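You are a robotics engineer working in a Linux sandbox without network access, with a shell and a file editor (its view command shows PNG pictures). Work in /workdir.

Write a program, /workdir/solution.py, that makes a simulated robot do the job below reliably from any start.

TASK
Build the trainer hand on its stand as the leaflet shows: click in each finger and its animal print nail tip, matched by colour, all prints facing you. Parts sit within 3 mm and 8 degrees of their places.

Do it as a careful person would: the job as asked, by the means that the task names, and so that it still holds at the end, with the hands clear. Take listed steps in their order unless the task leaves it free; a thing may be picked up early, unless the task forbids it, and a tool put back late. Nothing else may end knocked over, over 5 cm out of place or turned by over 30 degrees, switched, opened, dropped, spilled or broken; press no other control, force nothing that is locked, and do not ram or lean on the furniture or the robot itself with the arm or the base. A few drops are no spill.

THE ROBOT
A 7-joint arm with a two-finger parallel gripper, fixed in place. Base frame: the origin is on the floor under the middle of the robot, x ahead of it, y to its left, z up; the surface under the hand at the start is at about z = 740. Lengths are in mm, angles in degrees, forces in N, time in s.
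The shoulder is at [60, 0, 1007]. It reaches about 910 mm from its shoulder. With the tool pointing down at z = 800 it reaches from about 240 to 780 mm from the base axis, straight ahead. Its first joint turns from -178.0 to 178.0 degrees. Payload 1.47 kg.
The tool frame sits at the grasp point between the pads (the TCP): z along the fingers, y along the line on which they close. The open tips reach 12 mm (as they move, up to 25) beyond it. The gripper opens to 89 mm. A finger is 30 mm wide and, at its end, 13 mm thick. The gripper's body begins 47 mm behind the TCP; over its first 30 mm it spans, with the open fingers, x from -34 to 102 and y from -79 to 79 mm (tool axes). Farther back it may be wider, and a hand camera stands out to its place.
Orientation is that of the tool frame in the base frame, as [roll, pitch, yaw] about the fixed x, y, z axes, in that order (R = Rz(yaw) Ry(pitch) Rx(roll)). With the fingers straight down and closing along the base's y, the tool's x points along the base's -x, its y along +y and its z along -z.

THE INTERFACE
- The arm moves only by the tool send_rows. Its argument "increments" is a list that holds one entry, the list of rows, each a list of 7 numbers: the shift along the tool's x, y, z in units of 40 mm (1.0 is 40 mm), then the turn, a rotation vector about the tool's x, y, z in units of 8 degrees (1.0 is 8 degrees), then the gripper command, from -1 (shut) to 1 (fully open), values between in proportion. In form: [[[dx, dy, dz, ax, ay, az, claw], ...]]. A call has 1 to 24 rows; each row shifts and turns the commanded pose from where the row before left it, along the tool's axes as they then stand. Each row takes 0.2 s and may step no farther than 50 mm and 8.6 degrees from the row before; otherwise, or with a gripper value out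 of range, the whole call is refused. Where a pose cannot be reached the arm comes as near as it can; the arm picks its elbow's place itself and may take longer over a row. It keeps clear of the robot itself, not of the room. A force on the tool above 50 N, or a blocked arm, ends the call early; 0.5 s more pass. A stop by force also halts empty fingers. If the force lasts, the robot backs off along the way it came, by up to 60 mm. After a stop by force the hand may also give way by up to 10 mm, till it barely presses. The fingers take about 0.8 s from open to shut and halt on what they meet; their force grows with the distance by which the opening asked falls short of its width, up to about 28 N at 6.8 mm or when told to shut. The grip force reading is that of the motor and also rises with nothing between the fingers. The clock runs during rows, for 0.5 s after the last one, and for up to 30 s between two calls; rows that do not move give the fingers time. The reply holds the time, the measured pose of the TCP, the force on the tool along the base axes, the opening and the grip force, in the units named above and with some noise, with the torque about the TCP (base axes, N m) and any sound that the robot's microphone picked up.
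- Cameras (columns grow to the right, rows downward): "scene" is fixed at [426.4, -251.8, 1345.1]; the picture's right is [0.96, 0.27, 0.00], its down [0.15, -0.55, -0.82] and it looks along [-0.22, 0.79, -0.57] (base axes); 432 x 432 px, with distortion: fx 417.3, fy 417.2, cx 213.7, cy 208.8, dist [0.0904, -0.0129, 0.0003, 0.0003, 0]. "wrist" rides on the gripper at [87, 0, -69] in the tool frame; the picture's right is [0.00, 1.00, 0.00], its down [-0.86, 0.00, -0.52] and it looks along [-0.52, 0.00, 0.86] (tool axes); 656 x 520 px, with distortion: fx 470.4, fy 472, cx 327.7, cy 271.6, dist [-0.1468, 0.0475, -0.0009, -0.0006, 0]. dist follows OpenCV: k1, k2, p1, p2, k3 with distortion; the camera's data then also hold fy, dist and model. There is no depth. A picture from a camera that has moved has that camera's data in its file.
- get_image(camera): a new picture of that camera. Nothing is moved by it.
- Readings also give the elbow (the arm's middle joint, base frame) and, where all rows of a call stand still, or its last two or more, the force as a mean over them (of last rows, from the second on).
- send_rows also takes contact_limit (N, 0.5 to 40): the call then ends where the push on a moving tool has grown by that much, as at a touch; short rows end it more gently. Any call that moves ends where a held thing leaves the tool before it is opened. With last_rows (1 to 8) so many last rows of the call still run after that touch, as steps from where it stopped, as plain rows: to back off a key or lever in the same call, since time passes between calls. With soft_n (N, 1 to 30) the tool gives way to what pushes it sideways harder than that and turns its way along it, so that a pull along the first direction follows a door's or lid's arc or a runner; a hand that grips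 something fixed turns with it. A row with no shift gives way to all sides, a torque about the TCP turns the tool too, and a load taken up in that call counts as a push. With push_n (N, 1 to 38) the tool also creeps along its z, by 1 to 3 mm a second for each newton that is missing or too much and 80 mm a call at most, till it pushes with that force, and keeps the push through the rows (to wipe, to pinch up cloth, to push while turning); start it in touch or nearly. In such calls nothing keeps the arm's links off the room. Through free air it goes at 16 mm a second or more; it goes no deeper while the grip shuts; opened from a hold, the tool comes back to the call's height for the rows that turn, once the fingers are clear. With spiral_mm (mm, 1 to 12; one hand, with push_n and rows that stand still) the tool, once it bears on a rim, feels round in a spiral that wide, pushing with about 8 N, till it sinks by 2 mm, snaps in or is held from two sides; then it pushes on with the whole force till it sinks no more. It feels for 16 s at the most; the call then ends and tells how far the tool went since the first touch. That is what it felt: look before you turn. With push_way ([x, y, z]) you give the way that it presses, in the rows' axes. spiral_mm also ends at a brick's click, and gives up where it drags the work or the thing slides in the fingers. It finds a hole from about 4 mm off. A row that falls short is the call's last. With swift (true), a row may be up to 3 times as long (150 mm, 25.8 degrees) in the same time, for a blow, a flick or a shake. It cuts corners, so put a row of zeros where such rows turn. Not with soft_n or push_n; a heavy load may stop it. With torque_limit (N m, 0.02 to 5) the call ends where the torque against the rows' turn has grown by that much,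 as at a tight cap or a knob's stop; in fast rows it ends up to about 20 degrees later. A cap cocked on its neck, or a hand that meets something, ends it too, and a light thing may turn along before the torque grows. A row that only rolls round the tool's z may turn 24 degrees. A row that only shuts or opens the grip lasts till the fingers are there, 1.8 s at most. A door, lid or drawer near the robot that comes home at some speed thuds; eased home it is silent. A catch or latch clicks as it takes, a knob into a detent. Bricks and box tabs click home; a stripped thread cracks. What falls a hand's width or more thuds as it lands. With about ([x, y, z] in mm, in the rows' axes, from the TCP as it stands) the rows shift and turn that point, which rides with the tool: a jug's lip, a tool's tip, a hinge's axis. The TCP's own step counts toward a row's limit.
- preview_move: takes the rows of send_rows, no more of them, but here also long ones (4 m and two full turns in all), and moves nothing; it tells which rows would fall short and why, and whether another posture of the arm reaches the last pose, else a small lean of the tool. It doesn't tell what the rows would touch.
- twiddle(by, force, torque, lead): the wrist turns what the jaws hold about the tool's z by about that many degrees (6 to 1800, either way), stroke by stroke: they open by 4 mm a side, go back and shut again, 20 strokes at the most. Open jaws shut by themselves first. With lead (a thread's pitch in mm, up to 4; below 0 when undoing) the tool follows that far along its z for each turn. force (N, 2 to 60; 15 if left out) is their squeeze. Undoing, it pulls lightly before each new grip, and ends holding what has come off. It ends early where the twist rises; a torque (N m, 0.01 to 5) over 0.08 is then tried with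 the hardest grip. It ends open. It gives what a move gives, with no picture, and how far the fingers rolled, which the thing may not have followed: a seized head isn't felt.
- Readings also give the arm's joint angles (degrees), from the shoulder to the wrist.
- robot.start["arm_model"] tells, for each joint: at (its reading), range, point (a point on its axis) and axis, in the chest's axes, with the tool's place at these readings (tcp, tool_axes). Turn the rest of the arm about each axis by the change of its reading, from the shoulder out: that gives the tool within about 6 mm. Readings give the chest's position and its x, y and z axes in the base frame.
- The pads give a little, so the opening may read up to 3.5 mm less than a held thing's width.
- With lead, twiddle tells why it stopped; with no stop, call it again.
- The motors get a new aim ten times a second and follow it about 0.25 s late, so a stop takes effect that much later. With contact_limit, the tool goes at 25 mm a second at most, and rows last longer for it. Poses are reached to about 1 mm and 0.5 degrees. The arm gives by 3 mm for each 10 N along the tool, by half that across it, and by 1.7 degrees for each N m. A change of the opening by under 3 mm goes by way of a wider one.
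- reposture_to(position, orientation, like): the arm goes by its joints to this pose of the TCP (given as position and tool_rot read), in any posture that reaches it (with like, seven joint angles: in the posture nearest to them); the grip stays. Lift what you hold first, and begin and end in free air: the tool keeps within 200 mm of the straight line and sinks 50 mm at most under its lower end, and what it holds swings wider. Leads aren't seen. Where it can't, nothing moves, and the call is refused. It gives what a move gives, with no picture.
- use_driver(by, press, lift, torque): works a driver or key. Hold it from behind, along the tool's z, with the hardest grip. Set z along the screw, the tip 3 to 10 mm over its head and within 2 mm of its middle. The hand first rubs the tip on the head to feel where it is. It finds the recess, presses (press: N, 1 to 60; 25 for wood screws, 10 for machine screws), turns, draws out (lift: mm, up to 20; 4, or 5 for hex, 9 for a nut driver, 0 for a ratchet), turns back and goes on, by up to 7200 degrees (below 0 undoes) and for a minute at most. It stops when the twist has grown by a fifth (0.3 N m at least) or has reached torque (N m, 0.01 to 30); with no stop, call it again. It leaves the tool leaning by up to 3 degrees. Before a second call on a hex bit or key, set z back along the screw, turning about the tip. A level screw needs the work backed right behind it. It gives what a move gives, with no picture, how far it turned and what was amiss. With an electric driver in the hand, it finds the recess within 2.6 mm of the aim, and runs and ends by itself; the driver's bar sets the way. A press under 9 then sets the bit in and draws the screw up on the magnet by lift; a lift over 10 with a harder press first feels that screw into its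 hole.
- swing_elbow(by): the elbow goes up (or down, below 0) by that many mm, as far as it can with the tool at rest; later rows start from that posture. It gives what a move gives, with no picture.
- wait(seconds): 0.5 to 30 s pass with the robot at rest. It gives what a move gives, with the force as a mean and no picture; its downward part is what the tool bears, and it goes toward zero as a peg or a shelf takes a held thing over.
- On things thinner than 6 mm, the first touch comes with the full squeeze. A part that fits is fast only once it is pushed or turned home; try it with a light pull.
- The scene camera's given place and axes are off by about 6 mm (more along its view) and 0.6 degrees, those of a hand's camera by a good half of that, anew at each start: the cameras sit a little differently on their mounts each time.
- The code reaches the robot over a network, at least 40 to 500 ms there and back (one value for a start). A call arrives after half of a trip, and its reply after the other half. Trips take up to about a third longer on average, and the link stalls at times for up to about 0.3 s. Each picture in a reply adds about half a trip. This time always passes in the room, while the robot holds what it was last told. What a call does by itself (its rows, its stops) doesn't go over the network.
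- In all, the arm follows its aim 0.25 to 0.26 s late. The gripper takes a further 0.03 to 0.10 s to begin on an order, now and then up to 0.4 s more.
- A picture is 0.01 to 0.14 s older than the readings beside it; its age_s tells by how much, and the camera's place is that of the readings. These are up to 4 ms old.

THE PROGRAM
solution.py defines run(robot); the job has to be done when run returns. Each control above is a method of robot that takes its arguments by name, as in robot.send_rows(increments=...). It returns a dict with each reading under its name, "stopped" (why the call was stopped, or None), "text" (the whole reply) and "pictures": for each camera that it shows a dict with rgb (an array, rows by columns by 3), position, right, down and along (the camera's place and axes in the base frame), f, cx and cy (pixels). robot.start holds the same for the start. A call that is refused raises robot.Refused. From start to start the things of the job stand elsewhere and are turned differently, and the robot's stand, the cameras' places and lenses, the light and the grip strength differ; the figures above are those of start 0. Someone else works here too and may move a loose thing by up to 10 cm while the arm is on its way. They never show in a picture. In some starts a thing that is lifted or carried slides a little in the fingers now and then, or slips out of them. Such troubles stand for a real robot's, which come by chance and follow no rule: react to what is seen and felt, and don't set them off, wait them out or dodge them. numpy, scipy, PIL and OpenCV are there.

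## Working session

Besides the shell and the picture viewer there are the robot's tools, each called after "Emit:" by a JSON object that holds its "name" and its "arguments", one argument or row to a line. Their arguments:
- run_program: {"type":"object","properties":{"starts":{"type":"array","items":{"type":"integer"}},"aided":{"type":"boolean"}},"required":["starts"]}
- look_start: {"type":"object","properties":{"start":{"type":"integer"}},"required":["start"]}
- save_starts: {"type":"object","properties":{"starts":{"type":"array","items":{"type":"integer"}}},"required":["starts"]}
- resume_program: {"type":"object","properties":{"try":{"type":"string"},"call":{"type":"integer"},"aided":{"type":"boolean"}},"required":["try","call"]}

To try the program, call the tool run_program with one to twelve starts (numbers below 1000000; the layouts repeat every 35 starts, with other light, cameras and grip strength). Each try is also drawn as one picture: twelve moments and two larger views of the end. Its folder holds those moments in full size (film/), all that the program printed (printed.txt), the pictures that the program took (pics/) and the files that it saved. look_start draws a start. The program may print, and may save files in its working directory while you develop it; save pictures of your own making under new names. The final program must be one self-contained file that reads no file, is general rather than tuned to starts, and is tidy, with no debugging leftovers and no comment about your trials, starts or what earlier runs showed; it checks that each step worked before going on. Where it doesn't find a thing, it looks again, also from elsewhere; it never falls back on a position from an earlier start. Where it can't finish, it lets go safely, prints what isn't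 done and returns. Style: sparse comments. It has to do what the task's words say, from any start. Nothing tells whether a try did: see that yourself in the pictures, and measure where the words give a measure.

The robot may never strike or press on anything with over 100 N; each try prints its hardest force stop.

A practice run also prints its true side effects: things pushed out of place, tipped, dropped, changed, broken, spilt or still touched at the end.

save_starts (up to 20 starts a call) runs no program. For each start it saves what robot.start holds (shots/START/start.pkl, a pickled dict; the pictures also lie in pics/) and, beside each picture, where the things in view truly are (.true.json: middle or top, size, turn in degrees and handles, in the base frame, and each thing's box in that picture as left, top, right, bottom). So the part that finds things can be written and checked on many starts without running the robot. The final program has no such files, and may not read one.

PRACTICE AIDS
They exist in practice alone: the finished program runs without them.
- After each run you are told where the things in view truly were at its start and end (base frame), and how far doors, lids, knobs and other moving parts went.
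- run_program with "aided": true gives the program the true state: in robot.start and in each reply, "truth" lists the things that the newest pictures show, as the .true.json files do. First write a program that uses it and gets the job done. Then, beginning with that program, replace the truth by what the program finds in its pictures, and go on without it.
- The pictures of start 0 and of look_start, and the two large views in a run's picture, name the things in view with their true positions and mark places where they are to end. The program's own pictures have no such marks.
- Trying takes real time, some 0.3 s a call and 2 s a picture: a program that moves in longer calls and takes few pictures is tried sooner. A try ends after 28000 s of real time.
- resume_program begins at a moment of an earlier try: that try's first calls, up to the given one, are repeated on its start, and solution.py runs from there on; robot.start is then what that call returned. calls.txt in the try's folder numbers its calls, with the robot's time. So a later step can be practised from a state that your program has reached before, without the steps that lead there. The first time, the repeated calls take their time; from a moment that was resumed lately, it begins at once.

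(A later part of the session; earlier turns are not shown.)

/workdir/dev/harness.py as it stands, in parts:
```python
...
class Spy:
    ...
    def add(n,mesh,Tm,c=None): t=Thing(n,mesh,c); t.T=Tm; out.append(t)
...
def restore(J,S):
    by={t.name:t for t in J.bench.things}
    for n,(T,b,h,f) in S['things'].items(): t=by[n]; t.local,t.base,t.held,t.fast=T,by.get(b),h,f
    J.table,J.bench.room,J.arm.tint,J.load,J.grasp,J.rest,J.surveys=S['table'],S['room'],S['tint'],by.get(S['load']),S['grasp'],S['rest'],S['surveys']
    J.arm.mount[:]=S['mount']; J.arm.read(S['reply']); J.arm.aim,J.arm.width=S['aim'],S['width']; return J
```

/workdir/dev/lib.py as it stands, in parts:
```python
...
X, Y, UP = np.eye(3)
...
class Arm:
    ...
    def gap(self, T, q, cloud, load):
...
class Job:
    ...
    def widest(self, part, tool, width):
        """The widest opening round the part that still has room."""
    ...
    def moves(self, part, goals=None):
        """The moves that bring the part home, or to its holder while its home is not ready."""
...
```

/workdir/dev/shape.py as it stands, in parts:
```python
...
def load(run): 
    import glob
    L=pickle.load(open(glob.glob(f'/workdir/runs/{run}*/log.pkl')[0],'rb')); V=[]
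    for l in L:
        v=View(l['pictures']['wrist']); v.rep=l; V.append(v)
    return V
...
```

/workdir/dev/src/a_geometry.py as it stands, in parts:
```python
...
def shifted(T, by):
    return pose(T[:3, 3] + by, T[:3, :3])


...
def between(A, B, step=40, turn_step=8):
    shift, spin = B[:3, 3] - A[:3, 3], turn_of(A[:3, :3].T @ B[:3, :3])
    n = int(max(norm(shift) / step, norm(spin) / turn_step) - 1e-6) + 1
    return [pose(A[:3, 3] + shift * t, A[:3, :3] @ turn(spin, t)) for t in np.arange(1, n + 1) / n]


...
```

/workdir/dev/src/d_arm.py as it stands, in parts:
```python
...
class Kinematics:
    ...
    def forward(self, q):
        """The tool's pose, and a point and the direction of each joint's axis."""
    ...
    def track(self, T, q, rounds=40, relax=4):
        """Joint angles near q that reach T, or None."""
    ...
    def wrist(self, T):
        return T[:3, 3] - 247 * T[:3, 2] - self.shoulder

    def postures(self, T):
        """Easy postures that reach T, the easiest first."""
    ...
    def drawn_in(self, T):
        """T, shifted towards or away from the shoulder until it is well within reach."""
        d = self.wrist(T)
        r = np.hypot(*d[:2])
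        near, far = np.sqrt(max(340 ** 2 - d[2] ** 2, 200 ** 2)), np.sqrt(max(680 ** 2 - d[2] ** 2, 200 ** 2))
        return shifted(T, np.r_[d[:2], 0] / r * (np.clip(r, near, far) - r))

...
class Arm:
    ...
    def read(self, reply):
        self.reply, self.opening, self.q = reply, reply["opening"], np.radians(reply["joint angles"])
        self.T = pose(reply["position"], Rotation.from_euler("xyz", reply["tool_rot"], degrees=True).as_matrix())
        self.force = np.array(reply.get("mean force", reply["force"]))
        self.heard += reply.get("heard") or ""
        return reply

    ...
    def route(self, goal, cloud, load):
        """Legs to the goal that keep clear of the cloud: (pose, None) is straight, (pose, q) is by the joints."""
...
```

Emit:
{"name": "run_program", "arguments": {
  "starts": [8,14,17,6,7,2]
}}

```text
start 8: the program ran to its end; ended at 899 s after 593 calls; force stops 0; side effects: none; picture: runs/016_start8/film.png
truly, at the start (base frame, mm): hand stand middle [295.0, 373.0, 761.0], turned -46.0 degrees; trainer palm middle [229.0, 489.0, 802.0], turned 46.0 degrees; trainer thumb middle [145.0, 376.0, 750.0], turned 156.0 degrees; leopard nail tip middle [518.0, 302.0, 771.0], turned -62.0 degrees; trainer index finger middle [344.0, 466.0, 750.0], turned 61.0 degrees; zebra nail tip middle [468.0, 395.0, 771.0], turned -62.0 degrees; trainer middle finger middle [328.0, 574.0, 789.0], turned -45.0 degrees; tiger nail tip middle [535.0, 271.0, 771.0], turned -62.0 degrees; trainer ring finger middle [422.0, 480.0, 786.0], turned -45.0 degrees; snake nail tip middle [501.0, 333.0, 771.0], turned -62.0 degrees; trainer little finger middle [444.0, 559.0, 749.0], turned -87.0 degrees; cheetah nail tip middle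 [484.0, 364.0, 771.0], turned -62.0 degrees; tip holder middle [501.0, 333.0, 750.0], turned -62.0 degrees; purple stacking jar middle [649.0, 98.0, 756.0], turned 135.0 degrees
truly, at the end (base frame, mm): hand stand middle [295.0, 373.0, 761.0], turned -46.0 degrees; trainer palm middle [285.0, 383.0, 820.0], turned -49.0 degrees; trainer thumb middle [251.0, 421.0, 861.0], turned -37.0 degrees; leopard nail tip middle [243.0, 420.0, 886.0], turned -42.0 degrees; trainer index finger middle [271.0, 398.0, 905.0], turned -37.0 degrees; zebra nail tip middle [266.0, 396.0, 937.0], turned -41.0 degrees; trainer middle finger middle [287.0, 381.0, 912.0], turned -49.0 degrees; tiger nail tip middle [283.0, 378.0, 948.0], turned -48.0 degrees; trainer ring finger middle [302.0, 363.0, 906.0], turned -49.0 degrees; snake nail tip middle [299.0, 360.0, 939.0], turned -45.0 degrees; trainer little finger middle [319.0, 344.0, 895.0], turned -52.0 degrees; cheetah nail tip middle [317.0, 338.0, 921.0], turned -48.0 degrees; finger holder middle [363.0, 539.0, 750.0], turned -47.0 degrees; tip holder middle [499.0, 331.0, 750.0], turned -62.0 degrees; trainer hand leaflet middle [586.0, 702.0, 873.0], turned -43.0 degrees
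Setback: the arm did not get there
Setback: the arm did not get there
Setback: the arm did not get there
Setback: the little finger is not where it was
Setback: the little finger is not where it was
Setback: the arm did not get there
Setback: the arm did not get there
Setback: the arm did not get there
Setback: the arm did not get there
Setback: the arm did not get there
Setback: the arm did not get there
Setback: the jaws missed the little finger
Setback: the leopard nail tip does not show in its place
Not fitted: leopard nail tip

start 14: the program ran to its end; ended at 628 s after 433 calls; force stops 0; side effects: none; picture: runs/016_start14/film.png
truly, at the start (base frame, mm): hand stand middle [330.0, 402.0, 761.0], turned -53.0 degrees; trainer palm middle [190.0, 564.0, 802.0], turned 114.0 degrees; trainer thumb middle [283.0, 593.0, 750.0], turned -69.0 degrees; leopard nail tip middle [512.0, 219.0, 771.0], turned -57.0 degrees; trainer index finger middle [487.0, 536.0, 785.0], turned -51.0 degrees; zebra nail tip middle [455.0, 308.0, 771.0], turned -57.0 degrees; trainer middle finger middle [432.0, 603.0, 789.0], turned -51.0 degrees; tiger nail tip middle [531.0, 190.0, 771.0], turned -57.0 degrees; trainer ring finger middle [516.0, 500.0, 786.0], turned -51.0 degrees; snake nail tip middle [493.0, 249.0, 771.0], turned -57.0 degrees; trainer little finger middle [340.0, 548.0, 749.0], turned -81.0 degrees; cheetah nail tip middle [474.0, 279.0, 771.0], turned -57.0 degrees; finger holder middle [460.0, 568.0, 750.0], turned -51.0 degrees; tip holder middle [494.0, 249.0, 750.0], turned -57.0 degrees
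truly, at the end (base frame, mm): hand stand middle [330.0, 402.0, 761.0], turned -53.0 degrees; trainer palm middle [321.0, 414.0, 820.0], turned -55.0 degrees; trainer thumb middle [292.0, 456.0, 861.0], turned -47.0 degrees; leopard nail tip middle [284.0, 456.0, 886.0], turned -50.0 degrees; trainer index finger middle [310.0, 431.0, 905.0], turned -55.0 degrees; zebra nail tip middle [304.0, 430.0, 938.0], turned -56.0 degrees; trainer middle finger middle [323.0, 411.0, 912.0], turned -55.0 degrees; tiger nail tip middle [319.0, 409.0, 948.0], turned -55.0 degrees; trainer ring finger middle [336.0, 392.0, 906.0], turned -54.0 degrees; snake nail tip middle [333.0, 388.0, 939.0], turned -56.0 degrees; trainer little finger middle [350.0, 371.0, 895.0], turned -62.0 degrees; cheetah nail tip middle [348.0, 366.0, 920.0], turned -58.0 degrees; finger holder middle [460.0, 568.0, 750.0], turned -51.0 degrees; tip holder middle [492.0, 248.0, 750.0], turned -58.0 degrees; trainer hand leaflet middle [647.0, 715.0, 873.0], turned -46.0 degrees
Setback: the leopard nail tip is not where it was
Setback: the leopard nail tip does not show in its place
Setback: the zebra nail tip does not show in its place
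Not fitted: leopard nail tip, zebra nail tip

start 17: the program ran to its end; ended at 808 s after 468 calls; force stops 0; side effects: none; picture: runs/016_start17/film.png
truly, at the start (base frame, mm): hand stand middle [198.0, 376.0, 761.0], turned 43.0 degrees; trainer palm middle [21.0, 620.0, 802.0], turned -42.0 degrees; trainer thumb middle [31.0, 435.0, 750.0], turned -78.0 degrees; leopard nail tip middle [316.0, 203.0, 771.0], turned -69.0 degrees; trainer index finger middle [284.0, 455.0, 750.0], turned 61.0 degrees; trainer middle finger middle [257.0, 574.0, 789.0], turned -45.0 degrees; tiger nail tip middle [328.0, 170.0, 771.0], turned -69.0 degrees; trainer ring finger middle [351.0, 480.0, 786.0], turned -45.0 degrees; snake nail tip middle [303.0, 236.0, 771.0], turned -69.0 degrees; trainer little finger middle [302.0, 601.0, 749.0], turned -151.0 degrees; tip holder middle [303.0, 236.0, 750.0], turned -69.0 degrees; purple stacking jar middle [578.0, 98.0, 756.0], turned 135.0 degrees; tower lid middle [642.0, 175.0, 747.0], turned 135.0 degrees; yellow stacking jar middle [727.0, 133.0, 756.0], turned 135.0 degrees; marble foot middle [692.0, -1.0, 751.0], turned -45.0 degrees
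truly, at the end (base frame, mm): hand stand middle [198.0, 378.0, 761.0], turned -33.0 degrees; trainer palm middle [185.0, 385.0, 820.0], turned -29.0 degrees; trainer thumb middle [166.0, 462.0, 749.0], turned 53.0 degrees; leopard nail tip middle [315.0, 203.0, 771.0], turned -69.0 degrees; trainer index finger middle [168.0, 395.0, 905.0], turned -36.0 degrees; zebra nail tip middle [163.0, 392.0, 937.0], turned -33.0 degrees; trainer middle finger middle [188.0, 383.0, 912.0], turned -28.0 degrees; tiger nail tip middle [185.0, 380.0, 949.0], turned -28.0 degrees; trainer ring finger middle [208.0, 372.0, 906.0], turned -28.0 degrees; snake nail tip middle [207.0, 368.0, 939.0], turned -28.0 degrees; trainer little finger middle [230.0, 359.0, 895.0], turned -39.0 degrees; cheetah nail tip middle [230.0, 353.0, 920.0], turned -33.0 degrees; finger holder middle [289.0, 543.0, 750.0], turned -45.0 degrees; trainer hand leaflet middle [471.0, 641.0, 873.0], turned -50.0 degrees; tip holder middle [303.0, 236.0, 750.0], turned -69.0 degrees
Setback: the arm did not get there
Setback: the arm did not get there
Setback: the arm did not get there
Setback: the arm did not get there
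Setback: the thumb is not where it was
Setback: the thumb is not where it was
Setback: the thumb is not where it was
Setback: the arm did not get there
Setback: the arm did not get there
Setback: the arm did not get there
Setback: the arm did not get there
Setback: the arm did not get there
Setback: the arm did not get there
Setback: the arm did not get there
Setback: the arm did not get there
Setback: the thumb was put down where the arm was
Setback: the zebra nail tip does not show in its place
Not fitted: thumb, leopard nail tip, zebra nail tip

start 6: the program ran to its end; ended at 1135 s after 562 calls; force stops 0; side effects: none; picture: runs/016_start6/film.png
truly, at the start (base frame, mm): hand stand middle [249.0, 513.0, 761.0], turned 126.0 degrees; trainer palm middle [131.0, 650.0, 802.0], turned 116.0 degrees; trainer thumb middle [319.0, 575.0, 753.0], turned 103.0 degrees; leopard nail tip middle [407.0, 290.0, 771.0], turned -67.0 degrees; trainer index finger middle [390.0, 660.0, 750.0], turned -153.0 degrees; zebra nail tip middle [366.0, 387.0, 771.0], turned -67.0 degrees; trainer middle finger middle [292.0, 681.0, 789.0], turned -45.0 degrees; tiger nail tip middle [421.0, 258.0, 771.0], turned -67.0 degrees; trainer ring finger middle [387.0, 586.0, 786.0], turned -45.0 degrees; snake nail tip middle [393.0, 323.0, 771.0], turned -67.0 degrees; trainer little finger middle [327.0, 646.0, 778.0], turned -45.0 degrees; cheetah nail tip middle [379.0, 355.0, 771.0], turned -67.0 degrees
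truly, at the end (base frame, mm): hand stand middle [249.0, 514.0, 761.0], turned 142.0 degrees; trainer palm middle [238.0, 523.0, 820.0], turned -36.0 degrees; trainer thumb middle [284.0, 415.0, 749.0], turned 132.0 degrees; leopard nail tip middle [405.0, 289.0, 771.0], turned -67.0 degrees; trainer index finger middle [221.0, 535.0, 905.0], turned -40.0 degrees; zebra nail tip middle [217.0, 533.0, 938.0], turned -39.0 degrees; trainer middle finger middle [240.0, 521.0, 912.0], turned -38.0 degrees; tiger nail tip middle [362.0, 412.0, 742.0], turned -80.0 degrees; trainer ring finger middle [259.0, 507.0, 906.0], turned -36.0 degrees; snake nail tip middle [257.0, 503.0, 939.0], turned -36.0 degrees; trainer little finger middle [279.0, 492.0, 895.0], turned -36.0 degrees; cheetah nail tip middle [279.0, 486.0, 921.0], turned -37.0 degrees; finger holder middle [323.0, 649.0, 750.0], turned -45.0 degrees; trainer hand leaflet middle [492.0, 816.0, 873.0], turned -55.0 degrees; tip holder middle [391.0, 322.0, 750.0], turned -67.0 degrees
Setback: the thumb is not where it was
Setback: the thumb is not where it was
Setback: the thumb is not where it was
Setback: the thumb slipped out
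Setback: the thumb is not where it was
Setback: the thumb is not where it was
Setback: the thumb is not where it was
Setback: the thumb is not where it was
Setback: the thumb is not where it was
Setback: the thumb is not where it was
Setback: the arm did not get there
Setback: the thumb was put down where the arm was
Setback: the snake nail tip slipped out
Setback: the tiger nail tip slipped out
Not fitted: thumb, leopard nail tip, tiger nail tip

start 7: the program ran to its end; ended at 953 s after 500 calls; force stops 0; side effects: ph thumb on the floor; picture: runs/016_start7/film.png
truly, at the start (base frame, mm): hand stand middle [358.0, 376.0, 761.0], turned 24.0 degrees; trainer palm middle [143.0, 541.0, 802.0], turned 91.0 degrees; trainer thumb middle [262.0, 571.0, 750.0], turned -169.0 degrees; leopard nail tip middle [529.0, 202.0, 771.0], turned -14.0 degrees; trainer index finger middle [522.0, 467.0, 750.0], turned -139.0 degrees; zebra nail tip middle [427.0, 228.0, 771.0], turned -14.0 degrees; trainer middle finger middle [363.0, 539.0, 789.0], turned -45.0 degrees; tiger nail tip middle [563.0, 193.0, 771.0], turned -14.0 degrees; trainer ring finger middle [457.0, 445.0, 786.0], turned -45.0 degrees; snake nail tip middle [495.0, 210.0, 771.0], turned -14.0 degrees; trainer little finger middle [378.0, 650.0, 749.0], turned 135.0 degrees; cheetah nail tip middle [461.0, 219.0, 771.0], turned -14.0 degrees; tip holder middle [495.0, 211.0, 750.0], turned -14.0 degrees; purple stacking jar middle [684.0, 62.0, 756.0], turned 135.0 degrees
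truly, at the end (base frame, mm): hand stand middle [358.0, 377.0, 761.0], turned -41.0 degrees; trainer palm middle [347.0, 387.0, 820.0], turned -43.0 degrees; trainer thumb middle [102.0, 528.0, 9.0], turned 63.0 degrees; leopard nail tip middle [529.0, 201.0, 771.0], turned -14.0 degrees; trainer index finger middle [332.0, 401.0, 905.0], turned -47.0 degrees; zebra nail tip middle [327.0, 400.0, 938.0], turned -45.0 degrees; trainer middle finger middle [349.0, 385.0, 912.0], turned -43.0 degrees; tiger nail tip middle [346.0, 382.0, 948.0], turned -43.0 degrees; trainer ring finger middle [366.0, 369.0, 906.0], turned -43.0 degrees; snake nail tip middle [364.0, 366.0, 939.0], turned -43.0 degrees; trainer little finger middle [73.0, 507.0, 749.0], turned -71.0 degrees; cheetah nail tip middle [461.0, 218.0, 771.0], turned -14.0 degrees; finger holder middle [395.0, 508.0, 750.0], turned -45.0 degrees; trainer hand leaflet middle [686.0, 588.0, 873.0], turned -46.0 degrees; tip holder middle [495.0, 210.0, 750.0], turned -14.0 degrees
Setback: the thumb is not where it was
Setback: the thumb is not where it was
Setback: the thumb slipped out
Setback: the thumb is not where it was
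Setback: the thumb slipped out
Setback: the little finger was moved
Setback: the little finger is not where it was
Setback: the little finger is not where it was
Setback: the little finger is not where it was
Setback: the little finger is not where it was
Setback: the little finger is not where it was
Setback: the little finger is not where it was
Setback: the little finger is not where it was
Setback: the little finger slipped out
Setback: the little finger slipped out
Not fitted: thumb, little finger, leopard nail tip, cheetah nail tip

start 2: the program ran to its end; ended at 763 s after 452 calls; force stops 0; side effects: none; picture: runs/016_start2/film.png
truly, at the start (base frame, mm): hand stand middle [279.0, 500.0, 761.0], turned -132.0 degrees; trainer palm middle [221.0, 689.0, 802.0], turned -83.0 degrees; trainer thumb middle [511.0, 513.0, 750.0], turned -124.0 degrees; leopard nail tip middle [483.0, 338.0, 771.0], turned -46.0 degrees; trainer index finger middle [352.0, 593.0, 750.0], turned -39.0 degrees; zebra nail tip middle [409.0, 414.0, 771.0], turned -46.0 degrees; trainer middle finger middle [363.0, 680.0, 789.0], turned -45.0 degrees; tiger nail tip middle [507.0, 312.0, 771.0], turned -46.0 degrees; trainer ring finger middle [457.0, 586.0, 786.0], turned -45.0 degrees; snake nail tip middle [458.0, 363.0, 771.0], turned -46.0 degrees; trainer little finger middle [480.0, 695.0, 749.0], turned 122.0 degrees; cheetah nail tip middle [434.0, 389.0, 771.0], turned -46.0 degrees; tip holder middle [458.0, 363.0, 750.0], turned -46.0 degrees; purple stacking jar middle [684.0, 204.0, 756.0], turned 135.0 degrees; tower lid middle [748.0, 281.0, 747.0], turned 135.0 degrees
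truly, at the end (base frame, mm): hand stand middle [278.0, 498.0, 761.0], turned 145.0 degrees; trainer palm middle [267.0, 507.0, 820.0], turned -38.0 degrees; trainer thumb middle [227.0, 539.0, 861.0], turned -39.0 degrees; leopard nail tip middle [220.0, 538.0, 886.0], turned -36.0 degrees; trainer index finger middle [124.0, 594.0, 750.0], turned -5.0 degrees; zebra nail tip middle [408.0, 412.0, 771.0], turned -46.0 degrees; trainer middle finger middle [531.0, 238.0, 749.0], turned 21.0 degrees; tiger nail tip middle [506.0, 311.0, 771.0], turned -46.0 degrees; trainer ring finger middle [288.0, 490.0, 906.0], turned -38.0 degrees; snake nail tip middle [285.0, 486.0, 939.0], turned -38.0 degrees; trainer little finger middle [307.0, 475.0, 895.0], turned -43.0 degrees; cheetah nail tip middle [307.0, 468.0, 921.0], turned -41.0 degrees; finger holder middle [395.0, 649.0, 750.0], turned -45.0 degrees; tip holder middle [457.0, 362.0, 750.0], turned -46.0 degrees; trainer hand leaflet middle [583.0, 818.0, 873.0], turned -45.0 degrees
Setback: the arm did not get there
Setback: the arm did not get there
Setback: the arm did not get there
Setback: the arm did not get there
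Setback: the arm did not get there
Setback: the arm did not get there
Setback: the arm did not get there
Setback: the arm did not get there
Setback: the arm did not get there
Setback: the arm did not get there
Setback: the palm is not where it was
Setback: the palm is not where it was
Setback: the arm did not get there
Setback: the arm did not get there
Setback: the arm did not get there
Setback: the arm did not get there
Setback: the arm did not get there
Setback: the arm did not get there
Setback: the arm did not get there
Setback: the arm did not get there
Setback: the middle finger is not where it was
Setback: the little finger is not where it was
Not fitted: index finger, middle finger, zebra nail tip, tiger nail tip
```

```bash
cd /workdir/runs; cat > /tmp/lg <<'E'
#!/bin/bash
# lg run from to : compact log
sed -n "${2:-1},${3:-9999}p" /workdir/runs/$1/out.txt | sed -E "s/ f\[[^]]*\] m\[[^]]*\]//; s/'stopped': 'stopped in row ([0-9]+): (.{0,28})[^']*'?/stop\1 \2/; s/\{'contact_limit': ([0-9.]+)\}/cl\1/; s/ +/ /g; s/ nail tip/N/g; s/ finger//g; s/-0\.0/0/g; s/0\.0/0/g" | cut -c1-170
E
chmod +x /tmp/lg; for s in 8 14 17 6 7 2; do tail -1 016_start$s/out.txt; done; grep -c "" 016_*/out.txt; /tmp/lg 016_start8 | grep -v "see#[0-9]* .*holder\|locate" | sed -n 1,125p
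```

```text
END real 1117s cpu 155s
END real 806s cpu 124s
END real 987s cpu 150s
END real 1268s cpu 188s
END real 1165s cpu 226s
END real 955s cpu 177s
016_start14/out.txt:276
016_start17/out.txt:321
016_start2/out.txt:287
016_start6/out.txt:376
016_start7/out.txt:324
016_start8/out.txt:376
SURVEY @0s call 0
 see#1 stand 0.89 d[0.3 0.4 -0.7] r[0 0 -0.2] 
 shut_in [] 7s
 plan palm ['stand t0 w24 c0'] 0.1s
TAKE palm @52s call 16
 see#3 palm 0.66 d[-0.1 0.3 -0.3] r[-0.1 0 0.3] 
 cl3 dz0.5 68s p[240.3, 499.6, 859.4] o43.1 {}
 {} dz0.6 70s p[239.1, 499.3, 858.5] o25.3 {}
PLACE palm stand @72s call 24
 see#4 palm 0.57 d[2.1 0 2.9] r[-0.1 -0.2 0] held
 see#5 stand 0.98 d[0.3 0.4 -0.2] r[0 0 0.1] 
PLACE palm stand @76s call 28
 see#6 palm 0.63 d[-2.3 0 1.4] r[0 -0.8 0] held
 see#7 stand 0.97 d[0 -0.3 -0.1] r[0 0 0] 
 cl3 dz0.1 81s p[296.3, 372.2, 908.0] o24.2 {}
 cl3 dz4.2 85s p[295.9, 372.1, 881.1] o24.2 {stop10 the force on the tool chan'}
 see#8 palm 0.70 d[0.8 -0.1 1.1] r[-0.1 0 -0.2] 
 plan thumb ['palm t36 w20 c0'] 0.8s
TAKE thumb @88s call 36
 see#9 thumb 0.87 d[0.6 0.6 0] r[-0.7 0.4 -2.1] 
 cl3 dz-0.5 101s p[158.6, 394.9, 767.7] o39.6 {}
 {} dz-0.1 104s p[159.5, 395.7, 767.1] o17.3 {}
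PLACE thumb palm @105s call 46
 see#10 thumb 0.62 d[0.3 0.8 0.2] r[-0.8 1.3 -0.1] held
 see#11 palm 0.59 d[-0.1 -0.3 0.4] r[0.2 0 0.4] 
 cl3 dz1.2 115s p[256.8, 437.0, 900.9] o17.3 {}
 cl3 dz13.1 118s p[257.7, 437.3, 893.8] o17.3 {stop4 the force on the tool chang'
 {'push_n': 8, 'spiral_mm': 3} dz-10.8 122s p[257.0, 439.3, 883.0] o17.3 {stop8 it sank and bears again, or , 'the tool went since the first touch': '[-0.4, 1.4, -10.2]',
 {'push_n': 1} dz0 123s p[256.9, 439.3, 883.0] o17.3 {}
 see#12 thumb 0.68 d[-1.0 0 0.5] r[0.8 -0.3 1.2] 
 plan index ['table t125 w18 c0', 'palm t55 w18 c0'] 4.3s
TAKE index @126s call 59
 see#13 index 0.91 d[-0.3 0.4 -0.2] r[-1.7 -0.3 -0.3] 
 cl3 dz-0.6 142s p[357.6, 454.9, 771.5] o31.0 {}
 {} dz-0.5 148s p[357.7, 453.3, 770.6] o17.1 {}
PLACE index @150s call 73
 !! TROUBLE the arm did not get there 154s p[357.0, 452.6, 942.2] o17.1 {}
PLACE index @157s call 77
 see#14 index 0.61 d[-1.4 -0.3 -0.2] r[-1.7 -0.9 0.1] held
 cl3 dz0.2 164s p[524.1, 127.6, 775.3] o17.1 {}
 cl3 dz1.4 166s p[524.6, 128.6, 770.5] o17.1 {stop2 the force on the tool chang'
 see#15 index 0.88 d[-1.1 -1.3 -0.4] r[0.5 0.7 -1.3] 
 plan index ['palm t54 w18 c0'] 0.4s
TAKE index @169s call 86
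 see#16 index 0.85 d[0.2 0 -0.4] r[1.2 0 -1.3] 
 cl3 dz0.1 184s p[524.5, 119.2, 772.0] o38.0 {}
 {} dz0 186s p[524.1, 119.2, 770.9] o16.7 {}
PLACE index palm @188s call 96
 !! TROUBLE the arm did not get there 188s p[523.8, 119.8, 815.6] o16.7 {}
PLACE index palm @191s call 98
 !! TROUBLE the arm did not get there 191s p[524.2, 119.5, 864.8] o16.7 {}
PLACE index @194s call 100
 see#17 index 0.78 d[-0.6 1.3 1.6] r[-1.4 -1.4 -0.1] held
 cl3 dz0.6 208s p[135.3, 508.5, 777.6] o16.7 {}
 cl3 dz0.4 211s p[134.3, 507.7, 771.4] o16.7 {stop2 the force on the tool chang'
 see#18 index 0.85 d[0 -0.6 0.1] r[0 -0.1 -4.8] 
 plan index ['palm t39 w18 c0'] 0.6s
TAKE index @214s call 111
 see#19 index 0.91 d[0.7 -0.1 0.2] r[-0.6 -0.1 -3.8] 
 cl3 dz0.5 222s p[133.2, 508.0, 770.2] o37.6 {}
 {} dz0.1 225s p[132.2, 508.2, 768.8] o16.8 {}
PLACE index palm @227s call 120
 see#20 index 0.43 d[-3.6 1.4 1.9] r[-0.2 -0.3 -0.1] held
 see#21 palm 0.71 d[-0.4 0.1 0.2] r[0.2 0.2 -0.6] 
PLACE index palm @236s call 124
 see#22 index 0.66 d[-0.4 0.5 0.7] r[-5.5 -2.0 0.2] held
 see#23 palm 0.72 d[-0.2 0.4 -0.1] r[-0.1 0.1 0] 
 cl3 dz0.2 240s p[282.6, 416.6, 954.6] o17.2 {}
 cl3 dz10.9 247s p[282.3, 416.8, 946.3] o17.2 {stop5 the force on the tool chang'
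 {'push_n': 8} dz-3.6 248s p[282.8, 417.1, 942.7] o17.2 {}
 {'push_n': 14} dz-6.1 249s p[283.3, 418.2, 936.6] o17.2 {'heard': 'snap'}
 {'push_n': 1} dz0.1 251s p[283.0, 417.1, 936.7] o17.2 {}
 see#24 index 0.95 d[-0.3 0.1 0.1] r[-0.9 -0.5 0.1] 
 plan little ['table t67 w23 c0.3', 'palm t59 w19 c0'] 0.5s
TAKE little @254s call 139
 see#25 little 0.85 d[-0.6 -0.1 -0.1] r[-0.7 -0.4 -1.2] 
 cl3 dz1.1 266s p[456.1, 559.5, 773.0] o42.4 {}
 {} dz-0.2 270s p[457.4, 560.2, 770.7] o17.8 {}
PLACE little @272s call 151
 see#26 little 0.26 d[-4.5 0.1 -5.7] r[-14.1 -1.7 0] held
 !! TROUBLE the little is not where it was 281s p[143.1, 474.2, 791.8] o17.8 {}
SURVEY little @284s call 157
 see#26 stand 0.91 d[-0.4 0 0] r[0 0 -0.1] 
 see#26 palm 0.75 d[-0.2 -0.3 -0.1] r[-0.2 -0.1 0.9] 
 see#26 middle 0.91 d[-0.4 -0.2 0.1] r[0.3 -0.1 -0.7] 
 see#26 ring 0.83 d[-0.6 -0.4 0] r[0.2 -0.2 -0.5] 
PLACE little @299s call 168
 see#27 little 0.28 d[0.9 0.5 -0.3] r[1.1 -2.4 -0.4] held
 cl3 dz2.6 311s p[147.1, 469.2, 778.2] o17.8 {stop4 the force on the tool chang'
 see#28 little 0.12 d[0.9 0.7 0] r[2.3 -0.7 -1.1] 
 !! TROUBLE the little is not where it was 314s p[146.3, 470.5, 823.0] o43.3 {}
SURVEY @316s call 177
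 see#28 stand 0.81 d[0 -0.1 0] r[0 0 0.1] 
 see#28 palm 0.82 d[-0.1 0 0.1] r[-0.1 -0.1 -0.4] 
 see#28 middle 0.90 d[0.1 0.1 0.1] r[0.1 0.3 0.4] 
 see#28 ring 0.83 d[-0.2 -0.5 -0.1] r[-0.1 0.2 -0.3] 
 plan little ['palm t59 w19 c0'] 0.4s
TAKE little @331s call 189
 !! TROUBLE the arm did not get there 331s p[270.8, 377.7, 1085.2] o88.3 {}
 plan little ['palm t41 w18 c0'] 1.1s
TAKE little @331s call 189
 !! TROUBLE the arm did not get there 331s p[270.8, 377.7, 1085.2] o88.3 {}
 plan little ['palm t59 w19 c0'] 1.1s
TAKE little @331s call 189
 !! TROUBLE the arm did not get there 331s p[270.8, 377.7, 1085.2] o88.3 {}
 plan little ['palm t41 w18 c0'] 0.8s
TAKE little @331s call 189
 !! TROUBLE the arm did not get there 331s p[270.8, 377.7, 1085.2] o88.3 {}
 plan little ['table t67 w21 c0.3', 'palm t59 w19 c0'] 1.1s
TAKE little @331s call 189
 see#29 little 0.85 d[0.4 0.1 0] r[0.3 0.3 -1.7] 
 cl3 dz-0.9 348s p[170.1, 479.3, 771.0] o40.8 {}
 {} dz0.5 355s p[170, 478.9, 771.4] o17.9 {}
PLACE little @356s call 201
 see#30 little 0.62 d[-0.3 0.5 0] r[-1.4 -0.7 0] held
 cl3 dz0.3 360s p[91.0, 501.1, 775.4] o17.9 {}
 cl3 dz1.7 364s p[91.2, 500.5, 770.8] o17.9 {stop2 the force on the tool chang'
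 see#31 little 0.82 d[0.4 -0.8 -0.3] r[-0.2 -4.0 -3.5] 
 plan little ['palm t59 w19 c0'] 0.4s
TAKE little @368s call 211
 see#32 little 0.85 d[-0.3 0.4 0.1] r[-0.3 -0.1 -3.6] 
 cl3 dz-1.1 384s p[91.8, 499.6, 771.0] o39.6 {}
 {} dz0.2 388s p[90.9, 499.7, 771.3] o17.4 {}
PLACE little palm @390s call 226
 !! TROUBLE the arm did not get there 390s p[89.8, 499.0, 816.6] o17.4 {}
```

```bash
cd /workdir/dev; cat > /tmp/r1.py <<'E'
from harness import *
import re,glob
def cases():
  for run in sorted(glob.glob('/workdir/runs/%s*'%sys.argv[1])):
    L=open(run+'/out.txt').read().split('\n'); S=None; seen=set()
    for i,l in enumerate(L):
        m=re.match(r'(TAKE|PLACE) (.*) @\d+s call (\d+)',l)
        if m: last=m
        if 'did not get there' in l and last and (last[2],int(last[3])//12) not in seen:
            seen.add((last[2],int(last[3])//12)); yield run,last[1],last[2],int(last[3])
class R: pass
for run,kind,what,n in cases():
    r=R(); r.start=pickle.load(open(run+'/spy.pkl','rb'))[2]
    J=restore(Job(r),pickle.load(open(f'{run}/state{n}.pkl','rb'))); A,B,kin=J.arm,J.bench,J.arm.kin
    p=next(t for t in B.things[3:] if what.startswith(t.name)); mv=J.moves(p)
    if not mv: print(run[-8:],n,what,'no plan'); continue
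    g,b,T=mv[0]
    if kind=='TAKE': goal=shifted(p.T@g.T,UP*45); A.width=J.widest(p,p.T@g.T,g.width)
    else: goal=shifted(T,UP*(20+(13 if b else 0)))@inv(p.T)
    cloud=B.cloud(); E=kin.postures(goal); ld=J.load
    rt=A.route(goal,cloud,ld)
    print(run[-8:],n,kind,what,'route' if rt else 'NONE','q',np.degrees(A.q).round(),[np.degrees(e).round() for e in E],'gaps %.0f %.0f'%(A.gap(A.aim,A.q,cloud,ld),A.gap(goal,E[0],cloud,ld) if E else -9),'r %.0f %.0f'%(norm(kin.wrist(A.aim)),norm(kin.wrist(goal))),'open',A.opening,A.width)
    if rt or not E: print('     ',[l[:150] for l in open(run+'/calls.txt').read().split('\n')[n:n+2]]); continue
    start=A.aim; low=min(start[2,3],goal[2,3])
    for lift in (150,260):
        a,b=[kin.drawn_in(shifted(T, UP * (low + lift - T[2, 3]))) if low + lift > T[2, 3] + 1 else T for T in (start, goal)]
        def prof(P,q):
            o=[]
            for T in P:
                q=kin.track(T,q,12,1)
                if q is None: return o+['X'],None
                o.append(round(A.gap(T,q,cloud,ld)))
            return o,q
        o1,q=prof(between(start,a,20),A.q); ab=kin.track(b,E[0]); o2=prof(between(b,goal,20),ab)[0] if ab is not None else 'noabove'
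        print('   ',lift,o1,o2,q is not None and ab is not None and min(round(A.gap(kin.forward(s)[0],s,cloud,ld)) for s in np.linspace(q,ab,20)))
E
/tmp/py /tmp/r1.py 016 2>&1 | sed 's/\. / /g; s/  */ /g; s/, /,/g' | cut -c1-260
```

```text
_start17 56 TAKE thumb route q [ 62 -10 7 136 2 54 105.] [array([131.,23.,-13.,125.,-53.,65.,144.])] gaps 20 35 r 432 466 open 43.7 39.11994405618907
 ['57 128.3 s send_rows','58 129.9 s send_rows']
_start17 60 TAKE thumb route q [ 61 -15 8 125 2 70 104.] [array([131.,23.,-13.,125.,-53.,65.,144.])] gaps 40 33 r 472 466 open 39.7 39.11994405618907
 ['61 134.4 s send_rows','62 138.7 s reposture_to']
_start17 73 PLACE thumb route q [110 12 -2 132 -44 49 129.] [array([ 68.,30.,8.,109.,28.,61.,-136.])] gaps 40 20 r 441 546 open 18.8 0
 ['74 156.4 s send_rows','75 159.0 s send_rows']
_start17 129 PLACE thumb route q [ 70 -32 0 139 0 42 -0.] [array([ 55.,57.,11.,80.,39.,97.,-145.])] gaps 40 -12 r 421 627 open 17.1 0
 ['130 268.7 s send_rows','131 269.7 s send_rows']
6_start2 147 PLACE index finger finger holder route q [108 39 -28 140 -11 -55 21.] [array([ 80.,40.,-17.,93.,-29.,23.,-117.])] gaps 38 18 r 360 598 open 17.1 0
 ['148 286.4 s send_rows','149 287.7 s send_rows']
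6_start2 156 PLACE index finger finger holder route q [ 98 -8 -11 140 15 -11 -14.] [array([ 80.,40.,-17.,93.,-29.,23.,-117.])] gaps 40 18 r 401 598 open 17.1 0
 ['157 334.5 s send_rows','158 335.5 s send_rows']
6_start2 323 PLACE middle finger palm route q [ 61 -32 0 140 0 42 -0.] [array([ 48.,13.,7.,103.,32.,67.,79.])] gaps 40 3 r 420 565 open 17.0 0
 ['324 601.7 s send_rows','325 603.7 s send_rows']
6_start2 325 PLACE middle finger palm route q [ 61 -23 0 96 0 76 0.] [array([ 48.,13.,7.,103.,32.,67.,79.])] gaps 40 3 r 588 565 open 17.0 0
 ['326 603.9 s get_image','327 605.4 s send_rows']
6_start2 327 PLACE middle finger finger holder route q [ 61 -23 0 95 0 76 0.] [array([ 48.,13.,7.,103.,32.,67.,79.])] gaps 40 3 r 591 565 open 17.0 0
 ['328 606.2 s send_rows','329 607.1 s send_rows']
6_start6 374 thumb no plan
6_start8 73 PLACE index finger route q [ 73 29 -6 108 -37 54 121.] [array([ -0.,28.,9.,112.,30.,57.,-134.])] gaps 17 20 r 549 531 open 17.1 0
 ['74 154.5 s send_rows','75 155.8 s send_rows']
6_start8 96 PLACE index finger palm NONE q [ -8 19 9 125 49 50 -128.] [array([ 54.,59.,3.,36.,11.,139.,17.])] gaps 40 18 r 471 677 open 16.7 0
 150 [40,40,40,40,40,40,40,40] [18] 19
 260 [40,40,40,40,40,40,40,40,40,40,40,40,40] noabove False
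6_start8 189 TAKE little finger NONE q [ 61 -32 0 139 0 42 -0.] [array([ 62.,31.,6.,102.,22.,71.,-142.])] gaps 40 0 r 420 569 open 88.3 39.47725677491298
 150 [40] [40,37,30,23,13,3,0,0] 40
 260 [40] [40,40,40,40,40,40,40,32,25,15,4,0,0] 40
6_start8 226 PLACE little finger palm NONE q [ 66 29 10 107 26 64 -133.] [array([ 53.,59.,-0.,40.,-1.,141.,-2.])] gaps 40 18 r 553 671 open 17.4 0
 150 [40,40,40,40,40,40,40,40] [27,18] -2
 260 [40,40,40,40,40,40,40,40,40,40,40,40,40] noabove False
6_start8 228 PLACE little finger palm NONE q [ 65 24 11 105 25 69 -130.] [array([ 53.,59.,-0.,40.,-1.,141.,-2.])] gaps 40 18 r 556 671 open 17.4 0
 150 [40,40,40,40,40,40,40,40] noabove False
 260 [40,40,40,40,40,40,40,40,40,40,40,40,40] noabove False
```

```bash
cd /workdir/dev; cat > /tmp/r2.py <<'E'
from harness import *
import glob
def light(run):
    f=open(run+'/spy.pkl','rb'); L=[]
    while True:
        try: x=pickle.load(f); x[2].pop('pictures',None); L.append(x)
        except Exception: return L
tot=0
for run in sorted(glob.glob('/workdir/runs/016*')):
    L=light(run)
    for i,(n,kw,r) in enumerate(L):
        if n=='reposture_to':
            tot+=1; d=norm(np.array(kw['position'])-r['position']); dq=np.array(r['joint angles'])-kw['like']
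            if d>2.5 or abs(dq).max()>15 or r['stopped']: print(run[-7:],i,'d%.1f'%d,'like',np.round(kw['like']).astype(int),'dq',dq.round().astype(int),'%.0fs'%(r['clock']-L[i-1][2].get('clock',0)),r['stopped'])
        if any(k.startswith('out of reach') for k in r): print(run[-7:],i,n,np.round(r['joint angles']).astype(int),[(k+str(v))[:150] for k,v in r.items() if k.startswith('out of')])
print(tot)
E
/tmp/py /tmp/r2.py | sed 's/  */ /g' | cut -c1-250; grep -i -m8 "refus" /workdir/runs/016_start*/calls.txt | cut -c1-250
```

```text
_start6 111 d246.0 like [ 23 20 0 122 -1 41 -138] dq [ 18 -18 -1 -2 20 16 53] 261s the held thing left the tool; the commanded pose is now the measured one
_start7 295 d238.8 like [ 89 -19 0 137 0 21 0] dq [ 6 29 -3 -6 -38 17 103] 1s the held thing left the tool; the commanded pose is now the measured one
201
```

```bash
cd /workdir/runs; /tmp/lg 016_start17 | grep -v "see#[0-9]* .*holder\|locate" | sed -n 14,62p; sed -n 54,66p 016_start17/calls.txt | cut -c1-200
```

```text
 see#6 palm 0.71 d[0.3 -0.1 1.2] r[0 -0.1 -0.1] 
FACE_FRONT @96s call 40
TAKE palm @96s call 40
 see#7 palm 0.69 d[-1.0 0 0.2] r[0.1 0.1 0] 
 cl3 dz0.3 110s p[198.2, 376.1, 877.0] o43.6 {}
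 {} dz0.8 115s p[198.7, 376.0, 876.5] o25.3 {}
 see#8 palm 0.75 d[0.2 0.2 -0.6] r[-0.3 -0.7 1.1] 
 plan thumb ['palm t41 w19 c0'] 1.4s
TAKE thumb @125s call 56
 !! TROUBLE the arm did not get there 128s p[198.4, 373.7, 965.9] o39.7 {}
 plan thumb ['palm t41 w19 c0'] 0.9s
TAKE thumb @131s call 60
 !! TROUBLE the arm did not get there 131s p[200.4, 375.6, 1015.0] o39.7 {}
 plan thumb ['table t63 w24 c0', 'palm t41 w19 c0'] 2.8s
TAKE thumb @134s call 63
 see#9 thumb 0.84 d[-0.6 0.2 -1.0] r[-1.0 0.8 1.0] 
 cl3 dz-0.9 146s p[14.3, 435.5, 771.2] o43.7 {}
 {} dz0.7 150s p[13.4, 434.5, 771.8] o18.8 {}
PLACE thumb @151s call 73
 !! TROUBLE the arm did not get there 154s p[13.2, 434.7, 893.7] o18.8 {}
PLACE thumb @156s call 77
 !! TROUBLE the arm did not get there 156s p[12.3, 433.8, 942.2] o18.8 {}
PLACE thumb @160s call 80
 see#10 thumb 0.16 d[0.6 0.7 -0.7] r[0.6 -2.1 -0.4] held
 !! TROUBLE the thumb is not where it was 164s p[65.2, 507.0, 793.9] o17.1 {}
SURVEY thumb @167s call 85
 see#10 stand 0.76 d[-0.3 1.3 0] r[0 0 0.3] 
 see#10 palm 0.75 d[0.4 -1.2 0.1] r[-0.1 0 -0.4] 
 see#10 middle 0.93 d[-0.2 -0.1 0.1] r[0.3 -0.2 0.2] 
 see#10 ring 0.93 d[-0.1 -0.1 0.1] r[0.3 -0.2 -0.3] 
 see#10 little 0.91 d[0.1 0.1 -0.2] r[-0.4 0 -2.5] 
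 see#10 index 0.90 d[-0.1 0.1 -0.3] r[1.2 -0.2 3.0] 
PLACE thumb @184s call 96
 see#11 thumb 0.23 d[-9.1 0.1 9.4] r[-37.0 2.5 1.3] held
 !! TROUBLE the thumb is not where it was 193s p[61.9, 503.6, 792.8] o17.1 {}
SURVEY thumb @196s call 101
 see#11 stand 0.65 d[-0.1 -0.2 0] r[0 0 -0.1] 
 see#11 palm 0.69 d[0.2 0 0.1] r[-0.2 -0.1 -0.1] 
 see#11 middle 0.88 d[-0.1 -0.2 -0.1] r[-0.1 -0.1 -0.2] 
 see#11 ring 0.93 d[0.1 -0.1 -0.1] r[-0.4 0.3 0.1] 
 see#11 little 0.83 d[0 -0.3 0.2] r[0.4 0.1 -0.1] 
 see#11 index 0.90 d[0 -0.1 -0.1] r[-0.7 0.1 0.6] 
PLACE thumb @214s call 112
 see#12 thumb 0.25 d[0.3 0.2 -0.6] r[-2.1 0.6 0.1] held
 !! TROUBLE the thumb is not where it was 224s p[419.8, 348.4, 789.5] o17.1 {}
SURVEY thumb @226s call 117
 see#12 stand 0.76 d[-0.3 -0.2 0] r[0 0 -0.3] 
 see#12 palm 0.79 d[0 -0.2 0] r[0.1 0.1 0.4] 
 see#12 middle 0.88 d[0.1 0.1 0] r[-0.3 0.3 -0.2] 
54 123.1 s send_rows
55 125.3 s send_rows
56 125.5 s get_image
57 128.3 s send_rows
58 129.9 s send_rows
59 130.8 s send_rows
60 133.4 s send_rows
61 134.4 s send_rows
62 138.7 s reposture_to
63 140.0 s send_rows
64 140.3 s get_image
65 142.8 s send_rows
66 143.9 s send_rows
```

```bash
cd /workdir/runs; cat > /tmp/om <<'E'
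#!/bin/bash
# om cols run:n run:n ...
/tmp/py - "$@" <<'P'
import cv2,sys,numpy as np
c=int(sys.argv[1]); ims=[]
for a in sys.argv[2:]:
    r,ns=a.split(':')
    for n in ns.split(','):
        im=cv2.imread('/workdir/runs/%s/o%03d.jpg'%(r,int(n))); im=cv2.resize(im,(1600//c if c>3 else 520,)*2,interpolation=cv2.INTER_AREA)
        cv2.putText(im,r[-3:]+' '+n,(5,20),0,.6,(255,255,255),2); ims.append(im)
while len(ims)%c: ims.append(ims[0]*0)
cv2.imwrite('/tmp/m.jpg',np.vstack([np.hstack(ims[i:i+c]) for i in range(0,len(ims),c)]))
P
E
chmod +x /tmp/om; for s in 6 7; do /tmp/lg 016_start$s | grep "held\|TROUBLE\|plan\|{} dz" | head -24; done; /tmp/om 4 016_start17:9,10,11 016_start8:25,26,27,20,10
```

```text
 plan palm ['stand t0 w24 c0'] 0.2s
 {} dz0.2 86s p[125.4, 662.0, 858.0] o25.2 {}
 see#4 palm 0.61 d[-0.6 -0.2 -0.2] r[0.4 -0.2 -0.1] held
 {} dz0.1 122s p[250.6, 513.3, 875.8] o25.1 {}
 plan thumb ['table t68 w64 c2.0', 'palm t4 w20 c0'] 4.7s
 {} dz5.7 152s p[321.5, 575.0, 773.4] o54.4 {}
 see#10 thumb 0.16 d[-1.0 -0.3 0] r[-1.6 1.2 -1.7] held
 !! TROUBLE the thumb is not where it was 162s p[507.4, 184.1, 793.5] o54.4 {}
 see#11 thumb 0.18 d[-0.3 -0.2 0.1] r[-1.0 0.2 0.7] held
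 !! TROUBLE the thumb is not where it was 196s p[506.7, 185.0, 794.1] o54.4 {}
 see#12 thumb 0.13 d[0.4 -0.1 -0.9] r[0.1 0.4 -1.0] held
 !! TROUBLE the thumb is not where it was 230s p[506.8, 186.3, 794.0] o52.9 {}
 !! TROUBLE the thumb slipped out 261s p[397.5, 339.9, 947.5] o0 {'stopped': 'the held thing left the tool; the commanded pose is now the measured one', 'heard': 'thud'}
 plan thumb [] 1.6s
 plan index ['table t92 w79 c3.0', 'finger holder t35 w18 c0', 'palm t15 w17 c0.5'] 3.8s
 {} dz0.5 302s p[398.9, 664.4, 761.6] o77.1 {}
 see#14 index 0.81 d[-0.7 -0.6 0.4] r[-1.1 0.1 2.5] held
 plan thumb [] 2.7s
 plan index ['finger holder t34 w18 c0', 'palm t15 w17 c0.5'] 1.6s
 {} dz0.4 346s p[82.8, 522.3, 768.3] o16.8 {}
 see#17 index 0.84 d[-1.0 -0.6 3.0] r[-3.1 -1.3 0.1] held
 see#19 index 0.84 d[0 0 0.1] r[-0.2 0 0] held
 plan thumb [] 1.0s
 plan index ['palm t15 w17 c0.5'] 0.1s
 plan palm ['stand t0 w24 c0'] 0.1s
 {} dz0.2 71s p[142.9, 555.8, 858.3] o25.3 {}
 see#4 palm 0.68 d[0 -0.1 -0.3] r[0.2 -0.1 0] held
 {} dz-0.3 110s p[359.8, 375.8, 875.6] o25.5 {}
 plan thumb ['table t72 w28 c0.3', 'palm t35 w19 c0'] 1.0s
 {} dz0 145s p[263.2, 560.8, 770.7] o20.1 {}
 see#10 thumb 0.14 d[0.4 -0.2 0.5] r[0.4 -0.3 0] held
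 !! TROUBLE the thumb is not where it was 150s p[224.5, 451.6, 791.3] o20.1 {}
 see#11 thumb 0.18 d[0 -0.1 0.1] r[0.4 -0.1 0] held
 !! TROUBLE the thumb is not where it was 177s p[221.4, 455.4, 792.4] o20.1 {}
 {} dz-0.7 187s p[382.0, 389.9, 1073.0] o0 {stop8 the held thing left the tool, 'heard': 'thud'}
 !! TROUBLE the thumb slipped out 187s p[382.0, 389.9, 1073.0] o0 {stop8 the held thing left the tool, 'heard': 'thud'}
 plan thumb ['table t73 w28 c0.3', 'finger holder t33 w20 c0', 'palm t0 w20 c0'] 3.6s
 {} dz-0.2 232s p[299.2, 288.6, 770.5] o20 {}
 see#13 thumb 0.17 d[-0.3 0 -0.6] r[-0.1 0.3 0] held
 !! TROUBLE the thumb is not where it was 240s p[496.1, 330.6, 794.0] o20 {}
 {} dz0.7 252s p[286.1, 461.5, 1074.4] o0 {stop10 the held thing left the tool, 'heard': 'thud, thud, thud'}
 !! TROUBLE the thumb slipped out 252s p[286.1, 461.5, 1074.4] o0 {stop10 the held thing left the tool, 'heard': 'thud, thud, thud'}
 plan thumb [] 0s
 plan index ['palm t42 w18 c0'] 0.9s
 {} dz-0.6 290s p[506.0, 492.8, 768.9] o16.8 {}
 see#15 index 0.74 d[-0.2 -0.3 -0.1] r[-0.2 -1.8 -0.1] held
 plan thumb [] 0s
 plan little ['table t123 w18 c0', 'palm t37 w18 c0'] 5.4s
```

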